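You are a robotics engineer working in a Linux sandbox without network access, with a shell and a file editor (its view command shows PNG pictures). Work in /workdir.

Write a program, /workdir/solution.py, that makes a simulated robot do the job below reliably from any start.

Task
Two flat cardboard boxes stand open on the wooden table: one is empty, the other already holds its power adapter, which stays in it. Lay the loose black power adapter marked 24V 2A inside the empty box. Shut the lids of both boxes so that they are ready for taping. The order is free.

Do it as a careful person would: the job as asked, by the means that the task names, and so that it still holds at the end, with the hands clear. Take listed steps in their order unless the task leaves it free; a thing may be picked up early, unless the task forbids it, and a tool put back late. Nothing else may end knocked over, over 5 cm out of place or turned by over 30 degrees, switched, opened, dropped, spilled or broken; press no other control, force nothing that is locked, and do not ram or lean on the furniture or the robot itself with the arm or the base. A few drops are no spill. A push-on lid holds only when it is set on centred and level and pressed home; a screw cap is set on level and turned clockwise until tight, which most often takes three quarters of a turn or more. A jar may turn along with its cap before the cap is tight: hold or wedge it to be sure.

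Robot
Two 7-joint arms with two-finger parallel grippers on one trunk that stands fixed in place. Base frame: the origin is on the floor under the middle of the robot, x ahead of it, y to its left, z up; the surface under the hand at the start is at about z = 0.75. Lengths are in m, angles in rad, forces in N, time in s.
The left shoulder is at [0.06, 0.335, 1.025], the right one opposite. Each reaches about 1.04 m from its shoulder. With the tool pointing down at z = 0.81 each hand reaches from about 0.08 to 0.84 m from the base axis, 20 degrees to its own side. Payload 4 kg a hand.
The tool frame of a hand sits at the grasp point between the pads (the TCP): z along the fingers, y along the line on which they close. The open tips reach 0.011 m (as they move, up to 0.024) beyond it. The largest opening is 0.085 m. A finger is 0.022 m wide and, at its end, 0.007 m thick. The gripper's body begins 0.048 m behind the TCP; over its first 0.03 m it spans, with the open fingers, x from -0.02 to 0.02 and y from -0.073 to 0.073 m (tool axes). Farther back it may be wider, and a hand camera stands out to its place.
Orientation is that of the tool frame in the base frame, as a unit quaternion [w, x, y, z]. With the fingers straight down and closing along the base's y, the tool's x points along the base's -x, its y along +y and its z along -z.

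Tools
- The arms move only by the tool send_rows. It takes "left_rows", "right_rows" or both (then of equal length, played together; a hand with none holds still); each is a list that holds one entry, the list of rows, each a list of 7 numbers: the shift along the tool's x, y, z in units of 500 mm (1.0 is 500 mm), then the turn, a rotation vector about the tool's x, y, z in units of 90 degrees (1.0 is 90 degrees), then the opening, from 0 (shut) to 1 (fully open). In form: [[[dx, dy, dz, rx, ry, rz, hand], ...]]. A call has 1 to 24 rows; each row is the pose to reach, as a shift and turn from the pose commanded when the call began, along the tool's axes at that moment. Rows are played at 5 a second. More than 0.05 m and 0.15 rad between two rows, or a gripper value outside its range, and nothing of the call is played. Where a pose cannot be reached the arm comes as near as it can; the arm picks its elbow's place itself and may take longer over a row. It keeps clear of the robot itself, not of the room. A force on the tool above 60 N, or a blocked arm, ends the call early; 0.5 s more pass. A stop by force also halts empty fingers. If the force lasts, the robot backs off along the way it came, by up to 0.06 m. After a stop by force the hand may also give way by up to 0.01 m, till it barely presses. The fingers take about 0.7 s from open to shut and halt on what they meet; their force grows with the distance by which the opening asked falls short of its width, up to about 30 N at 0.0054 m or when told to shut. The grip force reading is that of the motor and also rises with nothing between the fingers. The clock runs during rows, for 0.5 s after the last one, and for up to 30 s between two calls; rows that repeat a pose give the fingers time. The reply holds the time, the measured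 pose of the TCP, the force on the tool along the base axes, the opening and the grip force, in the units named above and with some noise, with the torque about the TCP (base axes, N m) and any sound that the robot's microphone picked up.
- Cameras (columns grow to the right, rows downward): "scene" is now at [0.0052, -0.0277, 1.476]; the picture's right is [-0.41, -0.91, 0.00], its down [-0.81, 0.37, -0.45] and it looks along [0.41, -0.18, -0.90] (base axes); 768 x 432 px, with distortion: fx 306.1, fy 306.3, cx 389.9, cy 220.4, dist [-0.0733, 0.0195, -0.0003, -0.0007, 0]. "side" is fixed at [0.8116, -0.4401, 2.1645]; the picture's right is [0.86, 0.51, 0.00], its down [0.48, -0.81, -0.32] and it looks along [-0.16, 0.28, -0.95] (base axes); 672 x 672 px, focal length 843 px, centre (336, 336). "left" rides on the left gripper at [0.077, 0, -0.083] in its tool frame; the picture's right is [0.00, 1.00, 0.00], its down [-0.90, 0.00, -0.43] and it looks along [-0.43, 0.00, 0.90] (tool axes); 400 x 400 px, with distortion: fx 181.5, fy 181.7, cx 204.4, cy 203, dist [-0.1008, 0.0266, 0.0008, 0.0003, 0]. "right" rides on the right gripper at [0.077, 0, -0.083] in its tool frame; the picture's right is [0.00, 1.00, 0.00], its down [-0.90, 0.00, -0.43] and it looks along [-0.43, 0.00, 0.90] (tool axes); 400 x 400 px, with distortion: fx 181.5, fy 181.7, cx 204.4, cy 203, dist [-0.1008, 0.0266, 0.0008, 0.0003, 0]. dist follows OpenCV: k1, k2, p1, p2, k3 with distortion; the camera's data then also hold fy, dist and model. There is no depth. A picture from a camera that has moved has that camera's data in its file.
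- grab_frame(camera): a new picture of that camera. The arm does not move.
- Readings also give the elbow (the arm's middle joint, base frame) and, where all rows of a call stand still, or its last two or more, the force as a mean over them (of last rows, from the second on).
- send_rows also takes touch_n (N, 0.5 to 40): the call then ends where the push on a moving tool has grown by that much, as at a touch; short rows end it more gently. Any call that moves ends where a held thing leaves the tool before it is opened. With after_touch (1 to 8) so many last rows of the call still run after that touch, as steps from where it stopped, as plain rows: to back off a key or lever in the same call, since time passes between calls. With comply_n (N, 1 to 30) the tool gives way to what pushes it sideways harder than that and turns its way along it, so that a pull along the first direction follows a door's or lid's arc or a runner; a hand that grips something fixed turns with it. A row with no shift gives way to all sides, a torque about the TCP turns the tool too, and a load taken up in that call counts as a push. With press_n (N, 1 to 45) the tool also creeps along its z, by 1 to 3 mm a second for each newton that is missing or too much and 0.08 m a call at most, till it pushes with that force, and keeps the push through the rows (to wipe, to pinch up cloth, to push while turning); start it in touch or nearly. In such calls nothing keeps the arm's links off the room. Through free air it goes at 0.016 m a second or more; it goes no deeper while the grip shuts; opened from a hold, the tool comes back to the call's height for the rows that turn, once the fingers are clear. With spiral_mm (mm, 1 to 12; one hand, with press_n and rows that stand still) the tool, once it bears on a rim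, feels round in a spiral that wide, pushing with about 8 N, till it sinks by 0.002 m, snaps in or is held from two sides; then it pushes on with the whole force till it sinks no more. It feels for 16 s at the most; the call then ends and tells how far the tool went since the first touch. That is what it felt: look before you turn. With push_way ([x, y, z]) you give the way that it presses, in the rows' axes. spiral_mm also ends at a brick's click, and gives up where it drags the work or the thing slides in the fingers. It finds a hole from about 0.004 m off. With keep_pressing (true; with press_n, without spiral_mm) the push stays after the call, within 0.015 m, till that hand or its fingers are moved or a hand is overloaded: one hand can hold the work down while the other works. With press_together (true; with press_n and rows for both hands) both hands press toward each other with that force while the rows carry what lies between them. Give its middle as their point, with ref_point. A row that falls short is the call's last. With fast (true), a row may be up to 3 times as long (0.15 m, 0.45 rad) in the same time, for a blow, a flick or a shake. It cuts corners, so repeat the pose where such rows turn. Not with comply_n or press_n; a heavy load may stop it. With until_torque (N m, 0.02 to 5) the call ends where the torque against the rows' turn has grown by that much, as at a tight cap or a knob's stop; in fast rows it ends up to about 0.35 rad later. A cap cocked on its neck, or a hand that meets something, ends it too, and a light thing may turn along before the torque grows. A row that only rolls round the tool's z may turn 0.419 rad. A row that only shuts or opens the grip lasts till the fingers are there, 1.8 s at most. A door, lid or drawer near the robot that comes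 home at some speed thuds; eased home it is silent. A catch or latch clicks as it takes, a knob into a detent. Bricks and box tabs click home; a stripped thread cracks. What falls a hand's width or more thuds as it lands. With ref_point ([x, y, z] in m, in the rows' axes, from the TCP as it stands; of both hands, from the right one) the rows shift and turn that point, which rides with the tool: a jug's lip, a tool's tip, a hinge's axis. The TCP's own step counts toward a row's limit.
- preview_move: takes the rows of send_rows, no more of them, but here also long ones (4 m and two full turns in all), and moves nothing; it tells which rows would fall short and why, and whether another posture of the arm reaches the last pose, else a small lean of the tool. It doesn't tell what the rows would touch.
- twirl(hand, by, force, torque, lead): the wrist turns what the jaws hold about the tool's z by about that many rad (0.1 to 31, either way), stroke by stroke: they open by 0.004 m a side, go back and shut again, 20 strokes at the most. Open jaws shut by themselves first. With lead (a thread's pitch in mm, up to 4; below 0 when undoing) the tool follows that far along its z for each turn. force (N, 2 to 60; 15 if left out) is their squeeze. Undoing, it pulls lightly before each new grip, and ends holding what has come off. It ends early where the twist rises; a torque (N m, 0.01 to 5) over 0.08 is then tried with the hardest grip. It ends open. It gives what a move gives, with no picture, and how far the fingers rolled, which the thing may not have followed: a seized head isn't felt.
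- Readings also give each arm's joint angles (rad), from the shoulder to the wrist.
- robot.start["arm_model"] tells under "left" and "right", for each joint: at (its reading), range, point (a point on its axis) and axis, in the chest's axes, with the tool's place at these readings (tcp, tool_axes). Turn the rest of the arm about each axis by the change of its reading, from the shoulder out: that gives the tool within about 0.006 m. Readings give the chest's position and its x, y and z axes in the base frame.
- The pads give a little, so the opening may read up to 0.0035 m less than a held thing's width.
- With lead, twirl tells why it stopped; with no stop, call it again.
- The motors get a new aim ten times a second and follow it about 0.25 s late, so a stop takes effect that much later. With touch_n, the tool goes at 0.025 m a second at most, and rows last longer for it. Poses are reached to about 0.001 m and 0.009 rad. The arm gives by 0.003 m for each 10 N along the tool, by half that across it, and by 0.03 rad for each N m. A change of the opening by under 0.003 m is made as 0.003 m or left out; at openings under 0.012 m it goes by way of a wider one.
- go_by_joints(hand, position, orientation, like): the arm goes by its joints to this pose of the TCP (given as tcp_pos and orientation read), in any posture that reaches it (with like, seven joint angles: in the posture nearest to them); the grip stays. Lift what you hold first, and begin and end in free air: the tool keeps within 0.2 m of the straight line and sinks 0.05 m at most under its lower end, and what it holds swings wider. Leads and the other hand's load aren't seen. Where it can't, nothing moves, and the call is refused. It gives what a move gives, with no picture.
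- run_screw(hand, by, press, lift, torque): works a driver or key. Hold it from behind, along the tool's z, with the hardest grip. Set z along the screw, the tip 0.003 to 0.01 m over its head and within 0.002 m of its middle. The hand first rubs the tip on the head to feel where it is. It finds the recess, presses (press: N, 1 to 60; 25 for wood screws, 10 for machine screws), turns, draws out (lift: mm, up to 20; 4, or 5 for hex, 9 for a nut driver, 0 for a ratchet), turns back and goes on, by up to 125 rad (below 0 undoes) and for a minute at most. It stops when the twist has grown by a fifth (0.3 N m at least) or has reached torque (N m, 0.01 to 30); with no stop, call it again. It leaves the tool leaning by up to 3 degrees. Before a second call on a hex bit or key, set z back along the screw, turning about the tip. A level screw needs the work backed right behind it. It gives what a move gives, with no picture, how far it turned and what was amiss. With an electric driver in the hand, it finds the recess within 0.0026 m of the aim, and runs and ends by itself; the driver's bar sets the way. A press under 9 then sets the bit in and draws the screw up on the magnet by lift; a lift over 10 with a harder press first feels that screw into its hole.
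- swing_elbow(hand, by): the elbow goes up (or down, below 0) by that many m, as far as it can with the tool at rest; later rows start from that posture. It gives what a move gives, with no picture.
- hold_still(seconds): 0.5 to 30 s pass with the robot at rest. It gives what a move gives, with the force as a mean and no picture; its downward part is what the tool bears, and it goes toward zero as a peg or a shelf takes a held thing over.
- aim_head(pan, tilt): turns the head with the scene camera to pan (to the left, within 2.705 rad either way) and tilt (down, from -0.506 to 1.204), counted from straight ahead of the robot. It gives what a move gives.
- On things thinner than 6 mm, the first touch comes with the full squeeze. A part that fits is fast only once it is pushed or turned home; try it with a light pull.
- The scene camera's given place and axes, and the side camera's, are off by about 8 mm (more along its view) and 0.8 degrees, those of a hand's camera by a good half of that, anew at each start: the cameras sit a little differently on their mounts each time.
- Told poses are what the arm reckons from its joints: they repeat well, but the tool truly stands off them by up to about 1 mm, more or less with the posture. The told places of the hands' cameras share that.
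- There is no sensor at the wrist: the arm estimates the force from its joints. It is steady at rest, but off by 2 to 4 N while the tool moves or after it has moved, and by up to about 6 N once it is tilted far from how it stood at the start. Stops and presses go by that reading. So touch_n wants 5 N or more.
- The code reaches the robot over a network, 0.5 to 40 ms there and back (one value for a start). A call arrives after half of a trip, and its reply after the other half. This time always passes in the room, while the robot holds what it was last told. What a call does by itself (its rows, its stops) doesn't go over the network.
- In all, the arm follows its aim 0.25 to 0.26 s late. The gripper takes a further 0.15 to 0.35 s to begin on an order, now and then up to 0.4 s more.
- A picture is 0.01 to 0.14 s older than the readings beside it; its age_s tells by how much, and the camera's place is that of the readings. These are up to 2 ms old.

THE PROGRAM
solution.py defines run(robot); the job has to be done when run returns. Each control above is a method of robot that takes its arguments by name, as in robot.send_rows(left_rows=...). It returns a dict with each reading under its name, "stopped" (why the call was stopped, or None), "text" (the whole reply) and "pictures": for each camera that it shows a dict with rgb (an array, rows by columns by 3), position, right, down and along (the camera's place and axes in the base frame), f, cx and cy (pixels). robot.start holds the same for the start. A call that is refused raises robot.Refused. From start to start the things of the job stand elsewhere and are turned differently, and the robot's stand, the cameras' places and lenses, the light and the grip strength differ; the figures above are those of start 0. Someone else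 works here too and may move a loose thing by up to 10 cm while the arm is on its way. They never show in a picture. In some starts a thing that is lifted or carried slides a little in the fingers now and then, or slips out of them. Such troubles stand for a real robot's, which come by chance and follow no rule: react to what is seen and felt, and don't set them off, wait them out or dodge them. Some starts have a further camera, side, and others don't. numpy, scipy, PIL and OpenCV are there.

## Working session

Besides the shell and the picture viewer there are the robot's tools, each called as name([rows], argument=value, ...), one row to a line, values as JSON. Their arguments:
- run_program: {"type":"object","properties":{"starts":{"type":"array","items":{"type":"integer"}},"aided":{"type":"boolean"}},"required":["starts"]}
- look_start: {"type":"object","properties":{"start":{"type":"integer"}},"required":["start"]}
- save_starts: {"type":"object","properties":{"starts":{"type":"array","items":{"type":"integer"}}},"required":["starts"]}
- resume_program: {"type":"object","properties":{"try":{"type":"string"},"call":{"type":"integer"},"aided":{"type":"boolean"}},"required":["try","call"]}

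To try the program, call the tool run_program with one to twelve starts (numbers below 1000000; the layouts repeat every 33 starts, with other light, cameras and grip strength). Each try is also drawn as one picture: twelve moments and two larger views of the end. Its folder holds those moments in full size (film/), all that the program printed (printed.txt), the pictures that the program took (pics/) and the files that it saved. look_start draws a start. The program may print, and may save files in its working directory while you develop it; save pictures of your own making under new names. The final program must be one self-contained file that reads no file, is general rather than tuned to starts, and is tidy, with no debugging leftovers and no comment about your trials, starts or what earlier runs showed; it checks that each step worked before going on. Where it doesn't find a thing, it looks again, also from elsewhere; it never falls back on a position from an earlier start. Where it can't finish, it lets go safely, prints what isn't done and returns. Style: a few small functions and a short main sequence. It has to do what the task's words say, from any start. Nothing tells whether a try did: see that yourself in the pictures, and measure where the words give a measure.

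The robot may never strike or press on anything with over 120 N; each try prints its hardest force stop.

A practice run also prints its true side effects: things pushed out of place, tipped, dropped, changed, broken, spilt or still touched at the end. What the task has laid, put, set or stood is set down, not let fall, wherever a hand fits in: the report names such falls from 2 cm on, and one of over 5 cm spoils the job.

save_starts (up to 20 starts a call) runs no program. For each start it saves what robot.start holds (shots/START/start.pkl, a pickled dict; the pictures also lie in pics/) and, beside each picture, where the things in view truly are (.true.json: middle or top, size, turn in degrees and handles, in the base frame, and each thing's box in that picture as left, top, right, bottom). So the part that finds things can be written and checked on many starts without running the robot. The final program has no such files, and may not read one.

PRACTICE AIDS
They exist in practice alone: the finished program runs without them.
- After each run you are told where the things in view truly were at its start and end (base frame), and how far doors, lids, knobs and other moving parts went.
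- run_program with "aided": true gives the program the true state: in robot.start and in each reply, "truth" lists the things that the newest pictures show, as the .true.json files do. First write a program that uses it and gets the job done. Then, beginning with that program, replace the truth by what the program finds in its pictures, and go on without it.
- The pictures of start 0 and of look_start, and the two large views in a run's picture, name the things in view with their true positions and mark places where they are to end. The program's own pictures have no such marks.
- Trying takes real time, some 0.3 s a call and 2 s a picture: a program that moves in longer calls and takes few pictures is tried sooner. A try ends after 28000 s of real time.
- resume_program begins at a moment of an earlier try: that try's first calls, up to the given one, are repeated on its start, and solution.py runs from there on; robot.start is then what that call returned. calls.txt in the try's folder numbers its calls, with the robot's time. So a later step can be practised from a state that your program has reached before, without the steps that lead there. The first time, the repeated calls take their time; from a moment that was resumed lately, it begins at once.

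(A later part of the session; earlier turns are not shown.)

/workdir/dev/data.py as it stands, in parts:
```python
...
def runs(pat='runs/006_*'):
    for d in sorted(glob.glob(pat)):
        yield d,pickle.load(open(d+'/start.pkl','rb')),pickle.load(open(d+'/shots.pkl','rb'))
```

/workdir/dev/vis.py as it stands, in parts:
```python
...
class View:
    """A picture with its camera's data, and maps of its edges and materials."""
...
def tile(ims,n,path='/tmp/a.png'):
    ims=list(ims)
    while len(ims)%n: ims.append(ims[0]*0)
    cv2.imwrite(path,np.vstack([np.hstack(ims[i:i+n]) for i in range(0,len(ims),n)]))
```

View /tmp/a.png

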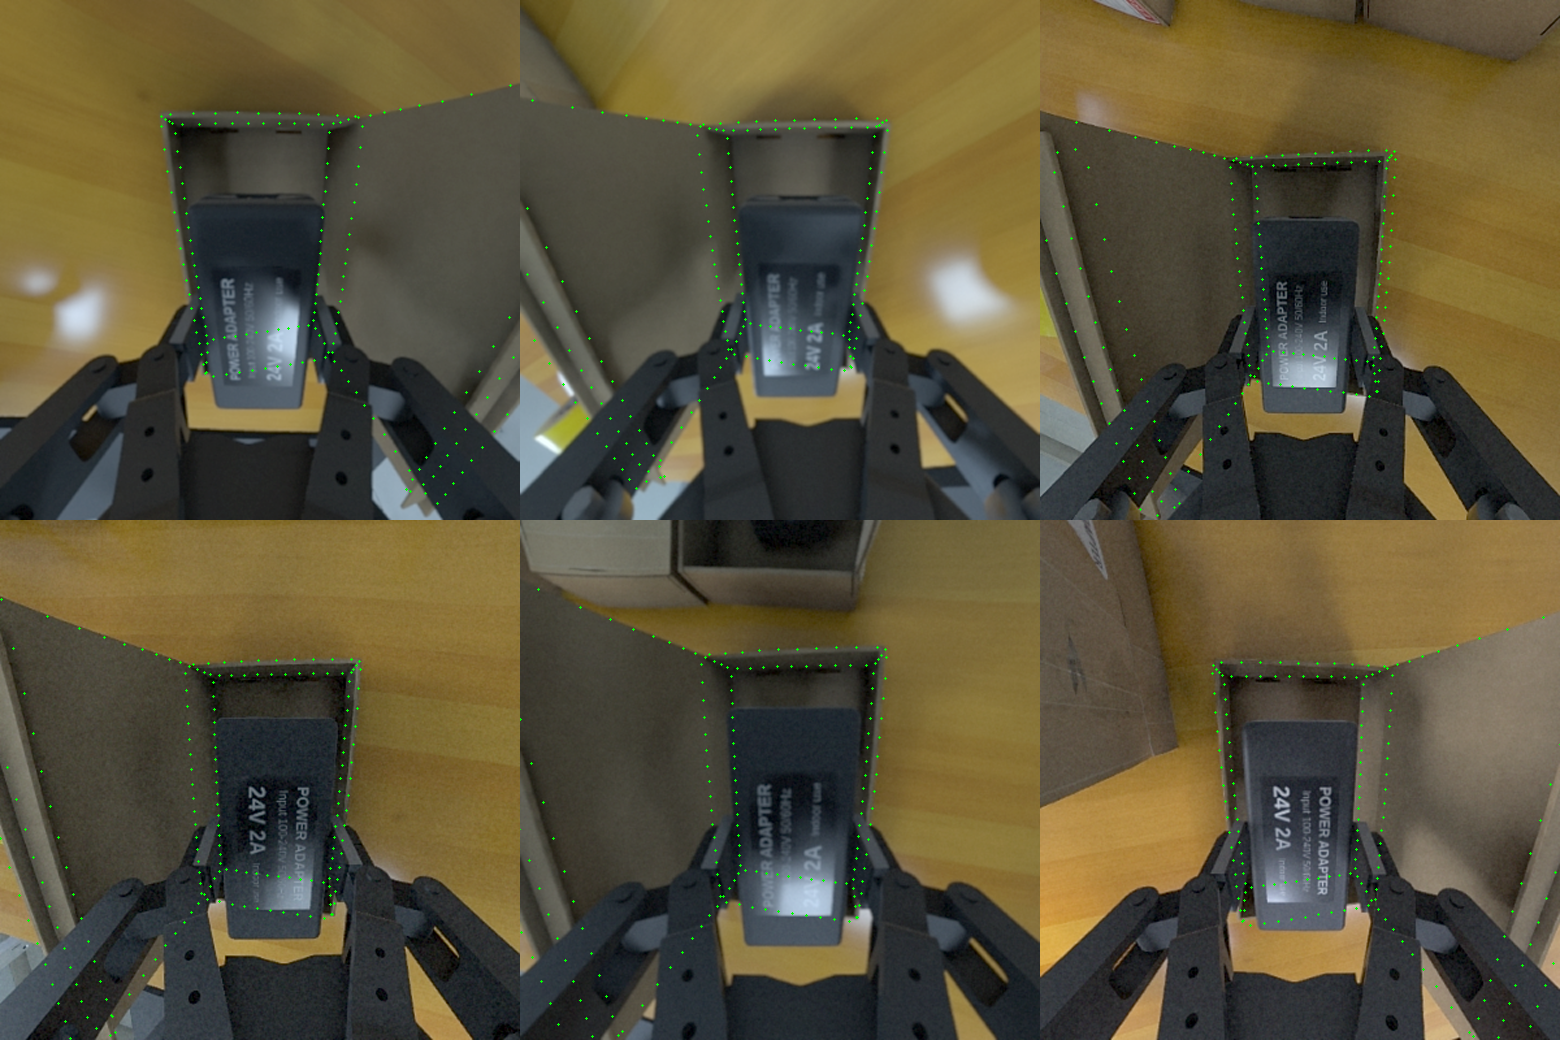

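```bash
cd /workdir; ls; ls dev runs; cat dev/motion.py
```

```text
dev
pics
runs
shots
solution.py
start0
summ.py
dev:
aided.py
base.py
clear.py
data.py
e1.py
lay.py
mont.py
motion.py
ov.py
sheet.py
vis.py

runs:
002_start16
003_start12
004_start12
005_start12
005_start18
005_start8
006_start0
006_start1
006_start11
006_start14
006_start15
006_start16
006_start19
006_start2
006_start3
006_start5
006_start7
006_start8
007_start18
007_start8
import itertools

import cv2
import numpy as np
from scipy.spatial.transform import Rotation

UP = np.array([0.0, 0.0, 1.0])
TABLE = 0.75
ADAPTER = np.array([0.118, 0.052, 0.031])
BOX = np.array([0.110, 0.188, 0.047])
SHOULDER = {"left": np.array([0.06, 0.335, 1.025]), "right": np.array([0.06, -0.335, 1.025])}
ARM_REACH = 0.72      # shoulder to wrist
HAND_LENGTH = 0.31    # wrist to TCP
FULL_GAP = 0.085
TIP = 0.024           # shut fingertips beyond the TCP
TRAVEL_Z = TABLE + 0.225
# Way into the box past lid and tuck flap: height over its floor, shift to the front, roll away from the lid.
ENTRY = [(0.17, 0.010, 6), (0.11, 0.010, 8), (0.075, 0.010, 11), (0.045, 0.007, 13), (0.025, 0.002, 10), (0.003, 0.002, 6)]


def flat(angle):
    return np.array([np.cos(angle), np.sin(angle), 0.0])


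def turn(vector):
    return Rotation.from_rotvec(vector).as_matrix()


def wrap(angle):
    return (angle + np.pi) % (2 * np.pi) - np.pi


def swing(a, b):
    """Rotation vector of the shortest turn from direction a to direction b."""
    axis = np.cross(a, b)
    sine = np.linalg.norm(axis)
    return axis * np.arctan2(sine, a @ b) / max(sine, 1e-9)


def downward(heading):
    """Tool axes with the fingers down and the camera on the side of this heading."""
    return np.column_stack([flat(heading), flat(heading - np.pi / 2), -UP])


class Arm:
    def __init__(self, robot, side):
        self.robot, self.side, self.shoulder = robot, side, SHOULDER[side]
        self.reply = robot.start
        self.opening = min(1.0, self.read("finger_gap") / FULL_GAP)

    def read(self, name):
        return self.reply[f"{self.side}_{name}"]

    def pose(self):
        return np.array(self.read("tcp_pos")), Rotation.from_quat(self.read("orientation"), scalar_first=True).as_matrix()

    def bearing(self, point):
        return np.arctan2(*(point - self.shoulder)[1::-1])

    def lean(self, point, axes, ahead=0.0):
        """Least turn about a point `ahead` of the TCP that brings the wrist within reach."""
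        ray, length = point - self.shoulder, HAND_LENGTH + ahead
        far = np.linalg.norm(ray)
        allowed = np.arccos(np.clip((far ** 2 + length ** 2 - ARM_REACH ** 2) / (2 * far * length), -1, 1))
        whole = swing(axes[:, 2], ray)
        return whole * max(0.0, 1 - allowed / np.linalg.norm(whole))

    def reachable(self, point, axes, ahead=0.0):
        axes = turn(self.lean(point, axes, ahead)) @ axes
        return point - ahead * axes[:, 2], axes

    def tilt_and_spin(self, point, axes):
        """The tool's tilt from plumb, and its spin, which is 0 in the middle of the last joint's range."""
        tilt = swing(-UP, axes[:, 2])
        x = turn(-tilt) @ axes[:, 0]
        return tilt, wrap(np.arctan2(x[1], x[0]) - self.bearing(point))

    def move(self, poses, step=0.04, **options):
        """Go through the poses, `step` metres a row. Returns why it was stopped, or None."""
        way = [self.pose()]
        for point, axes in poses:
            start, start_axes = way[-1]
            twist = Rotation.from_matrix(axes @ start_axes.T).as_rotvec()
            count = int(max(np.linalg.norm(point - start) / step, np.linalg.norm(twist) / 0.13)) + 1
            way += [(start + (point - start) * k, turn(twist * k) @ start_axes) for k in np.arange(1, count + 1) / count]
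        for first in range(1, len(way), 24):
            start, start_axes = self.pose()
            rows = [np.r_[(point - start) @ start_axes / 0.5,
                          Rotation.from_matrix(start_axes.T @ axes).as_rotvec() / (np.pi / 2), self.opening].tolist()
                    for point, axes in way[first:first + 24]]
            self.reply = self.robot.send_rows(**{f"{self.side}_rows": [rows]}, **options)
            LOG(self, way[first:first + 24][-1])
            if self.reply["stopped"]:
                break
        return self.reply["stopped"]

    def travel(self, goal, axes):
        """Rise over everything on the table, cross to the goal without overwinding the wrist, and sink to it."""
        start, start_axes = self.pose()
        tilt0, spin0 = self.tilt_and_spin(start, start_axes)
        tilt1, spin1 = self.tilt_and_spin(goal, axes)
        joint = self.read("joint angles")[6] * (1 if self.side == "right" else -1)
        spin0 = joint + wrap(spin0 - joint)
        a, b = (np.r_[p[:2], max(p[2], TRAVEL_Z)] for p in (start, goal))
        count = int(max(np.linalg.norm(b - a) / 0.035, (abs(spin1 - spin0) + 1) / 0.5)) + 1
        way = []
        for k in np.linspace(0, 1, count + 1):
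            point = a + k * (b - a)
            way.append(self.reachable(point, turn(tilt0 + k * (tilt1 - tilt0)) @ downward(self.bearing(point) + spin0 + k * (spin1 - spin0))))
        return self.move(way + [(goal, axes)])

    def grip(self, gap):
        self.opening = min(1.0, gap / FULL_GAP)
        self.move([self.pose()] * 5)

    def park(self):
        point = self.shoulder * [1, 1.15, 1] + [0.28, 0, 0.12]
        self.travel(point, downward(self.bearing(point)))


def grasp_pose(spot, heading, pitch):
    """Tool pose that holds an adapter whose underside's middle is at `spot`, pitched about the jaws' line."""
    axes = downward(heading) @ turn([0, pitch, 0])
    return spot + UP * (0.011 + 0.012 * abs(pitch)) - 0.021 * axes[:, 2] + flat(heading) * 0.008 * np.tan(pitch), axes


def entry_poses(box, heading, pitch):
    out, poses = flat(box[2]), []
    hold, axes = grasp_pose(np.zeros(3), heading, pitch)
    for lift, shift, roll in ENTRY:
        rolled = turn(np.radians(roll) * np.cross(out, UP))
        poses.append((np.r_[box[:2], TABLE + 0.003 + lift] - shift * out + rolled @ hold, rolled @ axes))
    return poses


def strain(arm, poses):
    """How far, in radians, the poses overtax the arm's reach and its wrist."""
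    return max(np.linalg.norm(arm.lean(*pose)) + max(0.0, abs(arm.tilt_and_spin(*pose)[1]) - 2.6) for pose in poses)


PITCHES = np.radians([0, 10, -10, 20, 30])


def plan_pick(arm, adapter, pitch):
    return min((strain(arm, [grasp_pose(np.r_[adapter[:2], TABLE], adapter[2] + flip, pitch)])
                + 0.001 * abs(wrap(adapter[2] + flip - arm.bearing(np.r_[adapter[:2], 0]))), adapter[2] + flip) for flip in (0, np.pi))


def plan_place(arm, box, pitch):
    return min((strain(arm, entry_poses(box, box[2] + side, pitch)[3:])
                + 0.001 * abs(wrap(box[2] + side - arm.bearing(np.r_[box[:2], 0]))), side) for side in (np.pi / 2, -np.pi / 2))
```

```bash
cd /workdir; cat dev/aided.py; echo ------------; cat dev/vis.py; echo -----------; cat dev/data.py; cat dev/sheet.py; nproc; free -g
```

```text
import pickle
_f=open('log.txt','w')
def print(*a): _f.write(' '.join(map(str,a))+'\n'); _f.flush()
N='twenty-four volt two amp '
SHOTS=[]; TR={}
def note(rep):
    for t in rep.get('truth',[]): TR[t['name']+('_top' if 'top' in t else '')]=t
def LOG(arm,goal):
    note(arm.reply); p,R=arm.pose()
    e=np.linalg.norm(p-goal[0])*1e3; r=np.degrees(np.linalg.norm(Rotation.from_matrix(R.T@goal[1]).as_rotvec()))
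    a=TR[N+'power adapter'];b=TR[N+'adapter box_top']
    print(f"  t{arm.reply['clock']} {arm.side[0]} {p.round(3)} err {e:.0f}mm {r:.0f}d elb {arm.read('elbow')[2]:.2f} q7 {arm.read('joint angles')[6]:.1f} F{arm.read('contact_force')} gap {arm.read('finger_gap')} | ad {a['centre']} {a['yaw']} {a['tilt']} box {b['top']} {b['yaw']} lids {TR[N+'adapter box lid']['now']} {TR['gashed adapter box lid']['now']}",arm.reply.get('heard',''),(arm.reply['stopped'] or '')[:150])
def snap(robot,cam,tag,arm=None):
    g=robot.grab_frame(camera=cam); note(g)
    SHOTS.append(dict(tag=tag,cam=cam,pic=g['pictures'][cam],truth=dict(TR),pose=arm.pose() if arm else None,gap=arm.read('finger_gap') if arm else None))
    pickle.dump(SHOTS,open('shots.pkl','wb'))
def t_ad(): a=TR[N+'power adapter']; return np.r_[a['centre'][:2],np.radians(a['yaw'])]
def t_box(n):
    l=TR[n+'adapter box lid']; u=np.cross(l['axis'],UP)
    return np.r_[np.array(l['pivot'][:2])-0.0555*u[:2],np.arctan2(u[1],u[0])]
def look_from(arm,point,heading,back=0.03):
    p,R=arm.reachable(point-back*flat(heading),downward(heading),0.22); arm.travel(p,R)
def shut(arm,box):
    out=flat(box[2]); along=np.cross(UP,out)
    hinge=np.r_[box[:2],TABLE+0.048]+0.055*out
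    axes=downward(arm.bearing(hinge))
    if np.linalg.norm(arm.lean(hinge,axes))>0.4: hinge=hinge-0.03*along*(along@axes[:,0])
    def at(deg,clear=0.012):
        a=np.radians(deg)
        return arm.reachable(hinge+0.095*(UP*np.sin(a)-out*np.cos(a))+clear*(UP*np.cos(a)+out*np.sin(a)),axes,0.012)
    arm.opening=0
    first=at(90,0.07); print('lean',np.degrees(np.arccos(-first[1][2,2])))
    arm.travel(*first)
    arm.move([at(90,0.025)]+[at(d) for d in range(90,9,-10)],step=0.012)
    arm.move([at(0,0.004)],step=0.003,touch_n=12)
    p,R=arm.pose(); print('tip',p+TIP*R[:,2], 'low',(p+TIP*R[:,2])[2]-0.011*abs(R[2,0])-0.007*abs(R[2,1]))
    arm.move([at(0,0.06)])
    arm.opening=1
def run(robot):
    note(robot.start); pickle.dump(dict(robot.start),open('start.pkl','wb'))
    arms=[Arm(robot,s) for s in SHOULDER]
    for a in arms: a.park()
    robot.aim_head(pan=0,tilt=0.85); snap(robot,'scene','survey')
    ad,box=t_ad(),t_box(N)
    cost,i,pitch=min((plan_pick(a,ad,p)[0]+plan_place(a,box,p)[0]+0.05*abs(p),i,p) for i,a in enumerate(arms) for p in PITCHES)
    arm=arms[i]; print('plan',cost,arm.side,np.degrees(pitch))
    side=plan_place(arm,box,pitch)[1]
    c=np.r_[box[:2],TABLE+0.05]
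    look_from(arm,c,arm.bearing(c)); snap(robot,arm.side,'box',arm)
    def lost():
        if arm.read('finger_gap')>0.047 and 'left the tool' not in (arm.reply['stopped'] or ''): return False
        print('LOST'); arm.move([arm.pose()]*3); snap(robot,arm.side,'lost',arm); arm.park(); arm.grip(1); snap(robot,'scene','lostscene'); return True
    for attempt in range(3):
        for k in range(3):
            ad=t_ad(); h=plan_pick(arm,ad,pitch)[1]
            p,R=grasp_pose(np.r_[ad[:2],TABLE],h,pitch)
            if k==0: look_from(arm,p,h); snap(robot,arm.side,'adapter',arm)
            arm.move([arm.reachable(p+UP*0.09,R)]); snap(robot,arm.side,'hover',arm)
            if np.linalg.norm(t_ad()[:2]-ad[:2])<0.004: break
            print('MOVED')
        arm.move([arm.reachable(p+UP*0.035,R),arm.reachable(p,R)],step=0.015); snap(robot,arm.side,'down',arm)
        arm.grip(0)
        arm.move([arm.reachable(p+UP*0.05,R)],step=0.02)
        if lost(): continue
        look_from(arm,c,box[2]+side,0.12)
        if lost(): continue
        snap(robot,arm.side,'loaded',arm)
        box=t_box(N)
        way=[arm.reachable(*q) for q in entry_poses(box,box[2]+side,pitch)]
        arm.travel(*way[0])
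        if lost(): continue
        arm.move(way[1:3],step=0.02)
        if lost(): continue
        snap(robot,arm.side,'entry',arm)
        arm.move(way[3:5],step=0.005,touch_n=7)
        arm.move(way[5:],step=0.005,touch_n=7)
        arm.grip(0.058)
        arm.move(way[-2:-4:-1],step=0.008); arm.move(way[-4::-1],step=0.015)
        break
    arm.opening=1
    look_from(arm,c,arm.bearing(c)); snap(robot,arm.side,'filled',arm)
    for n in (N,'gashed '):
        box=t_box(n); c=np.r_[box[:2],TABLE+0.05]
        best=min(arms,key=lambda a:np.linalg.norm(c-a.shoulder)-0.05*(a is arm))
        if best is not arm: arm.park()
        arm=best
        look_from(arm,c,arm.bearing(c)); snap(robot,arm.side,'open '+n[0],arm)
        shut(arm,t_box(n))
        look_from(arm,c,arm.bearing(c)); snap(robot,arm.side,'shut '+n[0],arm)
    arm.park(); snap(robot,'scene','end')
------------
from motion import *
from scipy.ndimage import map_coordinates

PAR=dict(w=.3,c=.03)
class View:
    """A picture with its camera's data, and maps of its edges and materials."""

    def __init__(self, picture, shift=0.0):
        self.cam = picture
        self.position = picture["position"] + shift
        self.axes = np.column_stack([picture["right"], picture["down"], picture["along"]])
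        rgb = cv2.GaussianBlur(picture["rgb"].astype(np.float32), (0, 0), 0.9) + 4
        warmth = np.log(rgb[..., 0] / rgb[..., 2])
        grey = np.percentile(warmth, 10)
        is_wood = warmth > grey + 1.2
        self.warmth = (warmth - grey) / (np.median(warmth[is_wood]) - grey)
        self.light = rgb[..., 0] / np.median(rgb[..., 0][is_wood])
        self.wood = ramp(self.warmth, 0.6, 0.75)
        self.card = ramp(self.warmth, 0.12, 0.22) - self.wood
        self.black = ramp(self.warmth, 0.3, 0.15) * ramp(self.light, 0.8, 0.5)
        features = np.dstack([np.tanh(warmth / 2), PAR['w'] * np.log(rgb.sum(2))])
        gx, gy = (cv2.Sobel(features, -1, *order, scale=1 / 8) for order in ((1, 0), (0, 1)))
        across = np.array([np.linalg.norm(gy * np.cos(a) - gx * np.sin(a), axis=2) for a in np.arange(12, dtype=np.float32) * np.float32(np.pi / 12)])
        strength = np.maximum(across - np.roll(across, 6, axis=0), 0)
        edges = strength / (strength + PAR['c'])
        self.edges = [np.array([cv2.blur(cv2.dilate(e, np.ones((n, n))), (n, n)) for e in edges]) for n in (1, 3, 5)]

    def project(self, points):
        local = (points - self.position) @ self.axes
        depth = np.maximum(local[..., 2], 0.01)
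        x, y = local[..., 0] / depth, local[..., 1] / depth
        k1, k2, p1, p2, k3 = self.cam["dist"]
        r2 = x * x + y * y
        gain = 1 + r2 * (k1 + r2 * (k2 + r2 * k3))
        return (self.cam["cy"] + self.cam["fy"] * (y * gain + p1 * (r2 + 2 * y * y) + 2 * p2 * x * y),
                self.cam["cx"] + self.cam["f"] * (x * gain + p2 * (r2 + 2 * x * x) + 2 * p1 * x * y))

    def sample(self, image, points):
        return map_coordinates(image, self.project(points), order=1)

    def edge_support(self, points, tangents, slack):
        row, col = self.project(points)
        row2, col2 = self.project(points + 0.002 * tangents)
        layer = np.round(np.arctan2(row2 - row, col2 - col) * 12 / np.pi) % 12
        return map_coordinates(self.edges[slack], (layer, row, col), order=1, cval=0.3)


def ramp(value, low, high):
    return np.clip((value - low) / (high - low), 0, 1)


class Shape:
    """Rectangles (corner, side, side), with points along their edges and just inside them."""

    def __init__(self, faces, spacing=0.02, skip=None):
        faces = np.array(faces, float)
        self.corners = faces[:, 0]
        normals = np.cross(faces[:, 1], faces[:, 2])
        normals /= np.linalg.norm(normals, axis=1)[:, None]
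        self.to_face = np.linalg.inv(np.stack([faces[:, 1], faces[:, 2], normals], axis=2))
        edges, skin = [], []
        for corner, *sides in faces:
            for a, b in (sides, sides[::-1]):
                count = int(np.linalg.norm(a) / spacing) + 1
                inset = 0.006 / np.linalg.norm(b)
                for k in (np.arange(count) + 0.5) / count:
                    edges += [np.r_[corner + k * a + j * b, a / np.linalg.norm(a)] for j in (0, 1)]
                    skin += [corner + k * a + j * b for j in (inset, 1 - inset)]
        edges = np.unique(np.round(edges, 5), axis=0)
        if skip: edges=edges[~skip(edges)]
        self.points, self.tangents, self.skin = edges[:, :3], edges[:, 3:], np.array(skin)

    def visible(self, eyes):
        p, e = (np.einsum("kij,nkj->ink", self.to_face, q[:, None] - self.corners).astype(np.float32) for q in (self.points, eyes))
        p, e = p[:, None], e[:, :, None]
        hit = p[:2] + (e[:2] - p[:2]) * p[2] / (p[2] - e[2] + 1e-12)
        return ~((p[2] * np.sign(e[2]) < -1e-3) & (abs(hit - 0.5) < 0.5).all(0)).any(-1)


def cuboid(low, size):
    x, y, z = np.diag(size)
    low = np.array(low, float)
    return [(low, x, y), (low, x, z), (low + y, x, z), (low, y, z), (low + x, y, z), (low + z, x, y)]


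def box_shape(angle, size=BOX, lid=None):
    hinge = np.array([size[0] / 2, -size[1] / 2, size[2]])
    span = (lid or size[0]) * np.array([-np.cos(angle), 0, np.sin(angle)])
    return Shape(cuboid(-size * [0.5, 0.5, 0], size)[:5] + [(hinge, span, [0, size[1], 0])])


def edge_score(view, shape, places, turns, slack=0):
    seen = shape.visible(np.einsum("nj,nji->ni", view.position - places, turns))
    back = turns.transpose(0, 2, 1)
    support = view.edge_support(places[:, None] + shape.points @ back, shape.tangents @ back, slack)
    return (seen * (support - 0.3)).sum(1) / len(shape.points)


def climb(score, start, steps):
    best = np.array(start, float)
    around = np.array(list(itertools.product((0, -1, 1), repeat=len(best))))
    for slack, scale in ((2, 1), (2, 1), (1, 0.5), (1, 0.5), (0, 0.25), (0, 0.25), (0, 0.12), (0, 0.12), (0, 0.06)):
        tries = best + around * steps * scale
        values = score(tries, slack)
        best = tries[values.argmax()]
    return best, values.max()

def pads(y0=0.0425,th=0.0065,z1=0.0085,ln=0.035,w=0.022):
    return Shape(cuboid([-w/2, y0, z1-ln], [w, th, ln]) + cuboid([-w/2, -y0-th, z1-ln], [w, th, ln]), 0.00301)
def calibrate(pic, pose, shape=pads()):
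    view = View(pic); p, R = pose
    score = lambda d, slack: edge_score(view, shape, p - d @ R.T, np.broadcast_to(R, (len(d), 3, 3)), slack)
    grid = np.array(list(itertools.product(np.arange(-0.015, 0.0151, 0.0025), repeat=3)))
    return climb(score, grid[score(grid, 2).argmax()], np.full(3, 0.002))

def draw(view, shape, place, R, S=2, im=None, col=(0,255,0)):
    if im is None: im=cv2.resize((255*(view.cam['rgb'][:,:,::-1]/255.)**.65).astype(np.uint8),None,fx=S,fy=S,interpolation=cv2.INTER_CUBIC)
    seen=shape.visible(((view.position-place)@R)[None])[0]
    r,c=view.project(place+shape.points[seen]@R.T)
    for a,b in zip(r,c):
        if abs(a)+abs(b)<5000: cv2.circle(im,(int((b+.5)*S),int((a+.5)*S)),1,col,-1)
    return im
def tile(ims,n,path='/tmp/a.png'):
    ims=list(ims)
    while len(ims)%n: ims.append(ims[0]*0)
    cv2.imwrite(path,np.vstack([np.hstack(ims[i:i+n]) for i in range(0,len(ims),n)]))
-----------
import pickle,glob,numpy as np
N='twenty-four volt two amp '
def t_ad(T): a=T[N+'power adapter']; return np.r_[a['centre'][:2],np.radians(a['yaw'])]
def t_box(T,n=N):
    l=T[n+'adapter box lid']; u=np.cross(l['axis'],[0,0,1]); a=np.arctan2(u[1],u[0])
    if n==N:
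        b=T[N+'adapter box_top']; y=np.radians(b['yaw']); return np.r_[b['top'][:2],a+((y-a+np.pi)%(2*np.pi)-np.pi)*.3]
    return np.r_[np.array(l['pivot'][:2])-0.0555*u[:2],a]
def runs(pat='runs/006_*'):
    for d in sorted(glob.glob(pat)):
        yield d,pickle.load(open(d+'/start.pkl','rb')),pickle.load(open(d+'/shots.pkl','rb'))
import sys,pickle,cv2,numpy as np
S=pickle.load(open(sys.argv[1]+'/shots.pkl','rb'))
ims=[]
for s in S:
    if s['cam']=='scene': continue
    im=(255*(s['pic']['rgb'][:,:,::-1]/255.)**.7).astype(np.uint8); cv2.putText(im,s['tag']+' '+s['cam'],(5,15),0,.5,(255,255,255)); ims.append(im)
while len(ims)%4: ims.append(ims[0]*0)
cv2.imwrite('/tmp/a.png',np.vstack([np.hstack(ims[i:i+4]) for i in range(0,len(ims),4)]))
2
               total        used        free      shared  buff/cache   available
Mem:               3           0           3           0           0           3
Swap:              0           0           0
```

```bash
cd /workdir; cat > /tmp/s.py <<'E'
import sys; sys.path.insert(0,'dev')
from vis import *; from data import *
ims=[]
for d,st,S in runs():
    im=(255*(S[0]['pic']['rgb'][:,:,::-1]/255.)**.8).astype(np.uint8)[20:330,120:650].copy(); cv2.putText(im,d[9:],(5,15),0,.5,(0,255,0)); ims.append(im)
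tile(ims,3)
E
python /tmp/s.py; cp /tmp/a.png /tmp/b.png; python dev/sheet.py runs/006_start3
```

```text
(no output)
```

View /tmp/b.png

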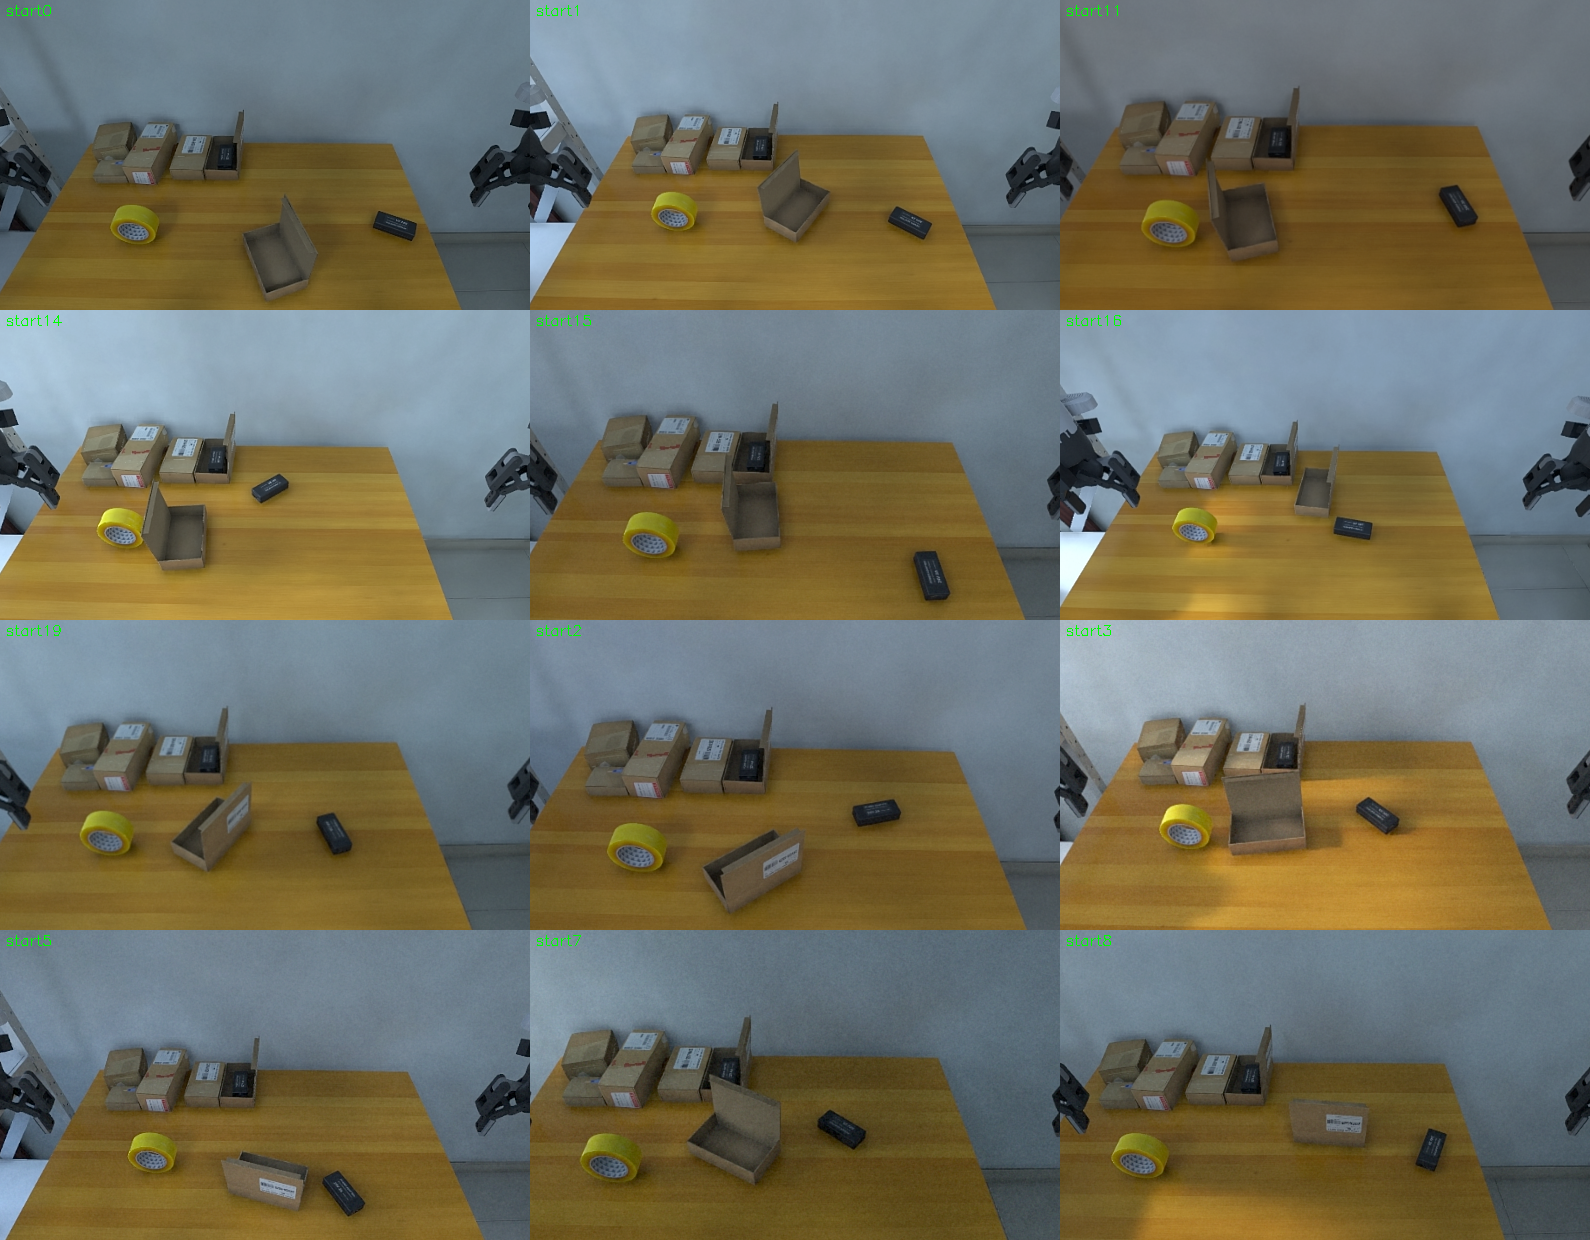

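View /tmp/a.png

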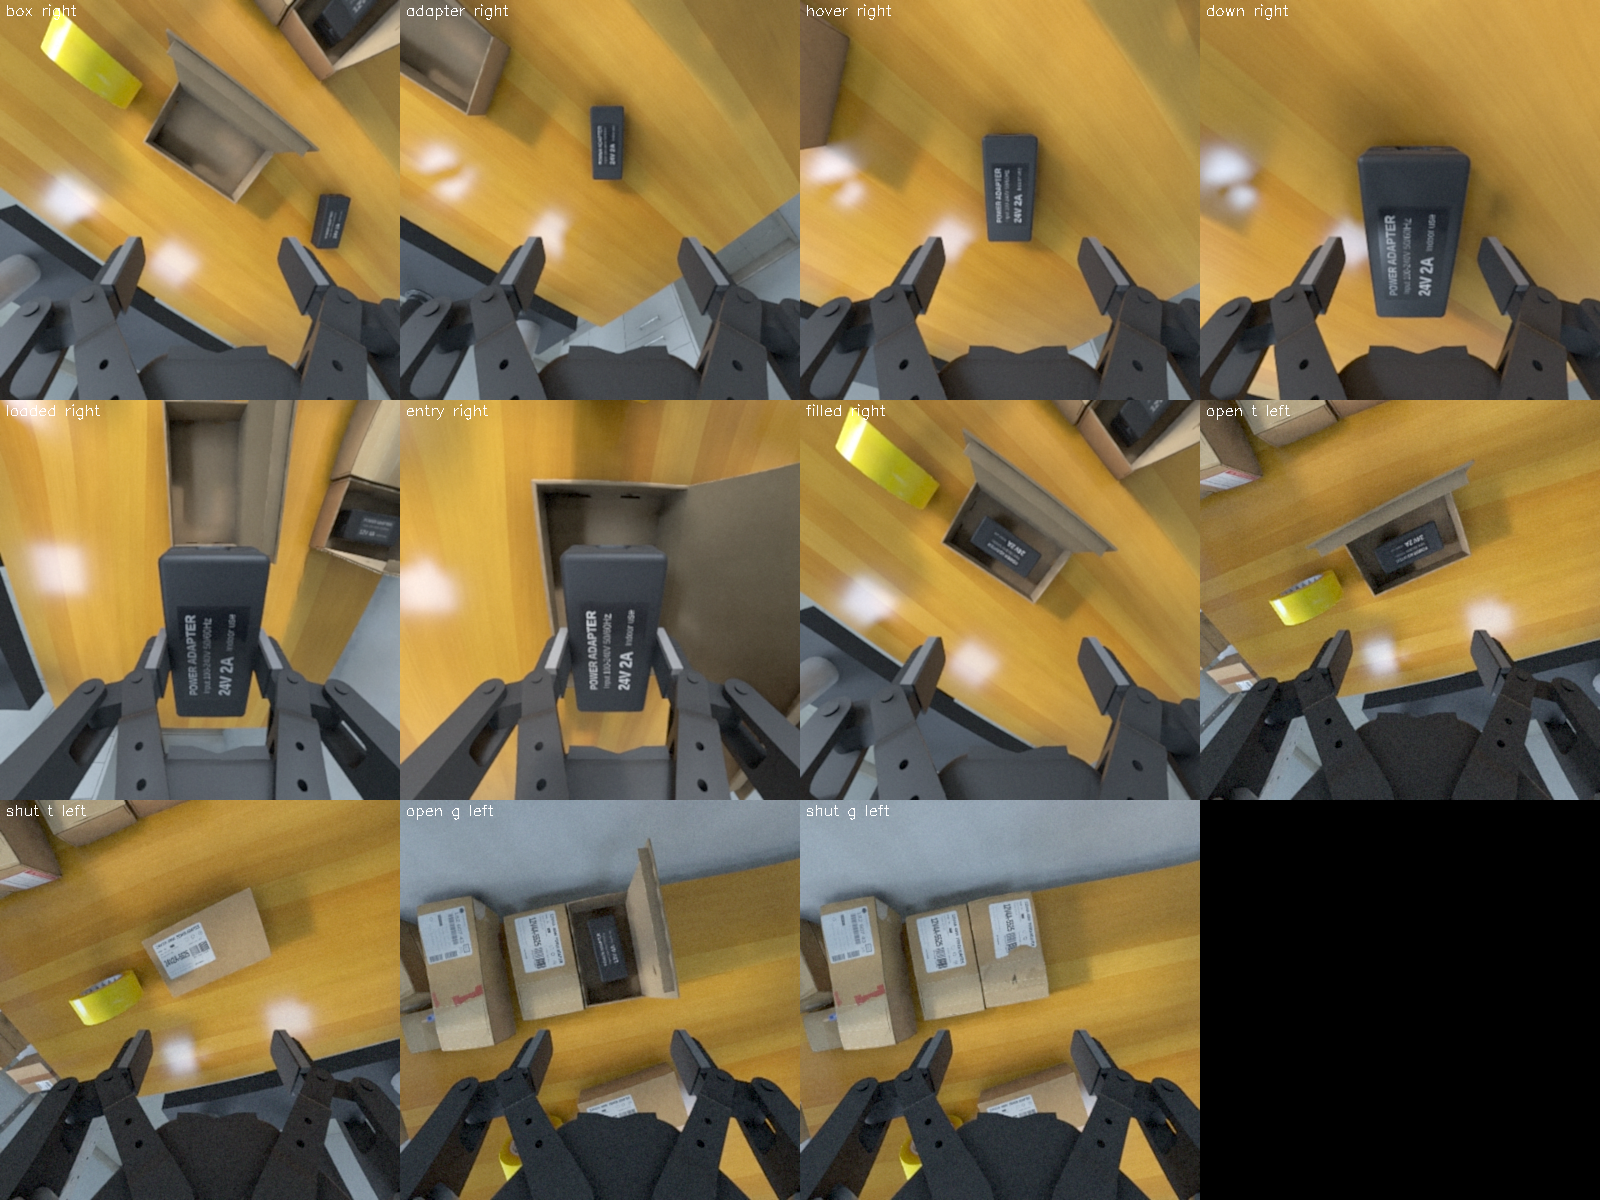

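```bash
cd /workdir; cat > /tmp/s.py <<'E'
import sys; sys.path.insert(0,'dev')
from vis import *; from data import *
ims=[];im2=[]
for d,st,S in runs():
    v=View(S[0]['pic'])
    im=(255*np.dstack([v.black,v.card,v.wood*.6])).astype(np.uint8)[80:330,120:650].copy(); cv2.putText(im,d[9:],(5,15),0,.5,(255,255,255)); ims.append(im)
    for s in S:
        if s['tag'] in('open g','filled'):
            v=View(s['pic']); im2.append(cv2.resize((255*np.dstack([v.black,v.card,v.wood*.6])).astype(np.uint8),(265,265),interpolation=cv2.INTER_AREA))
tile(ims,3); tile(im2,6,'/tmp/b.png')
E
python /tmp/s.py
```

```text
(no output)
```

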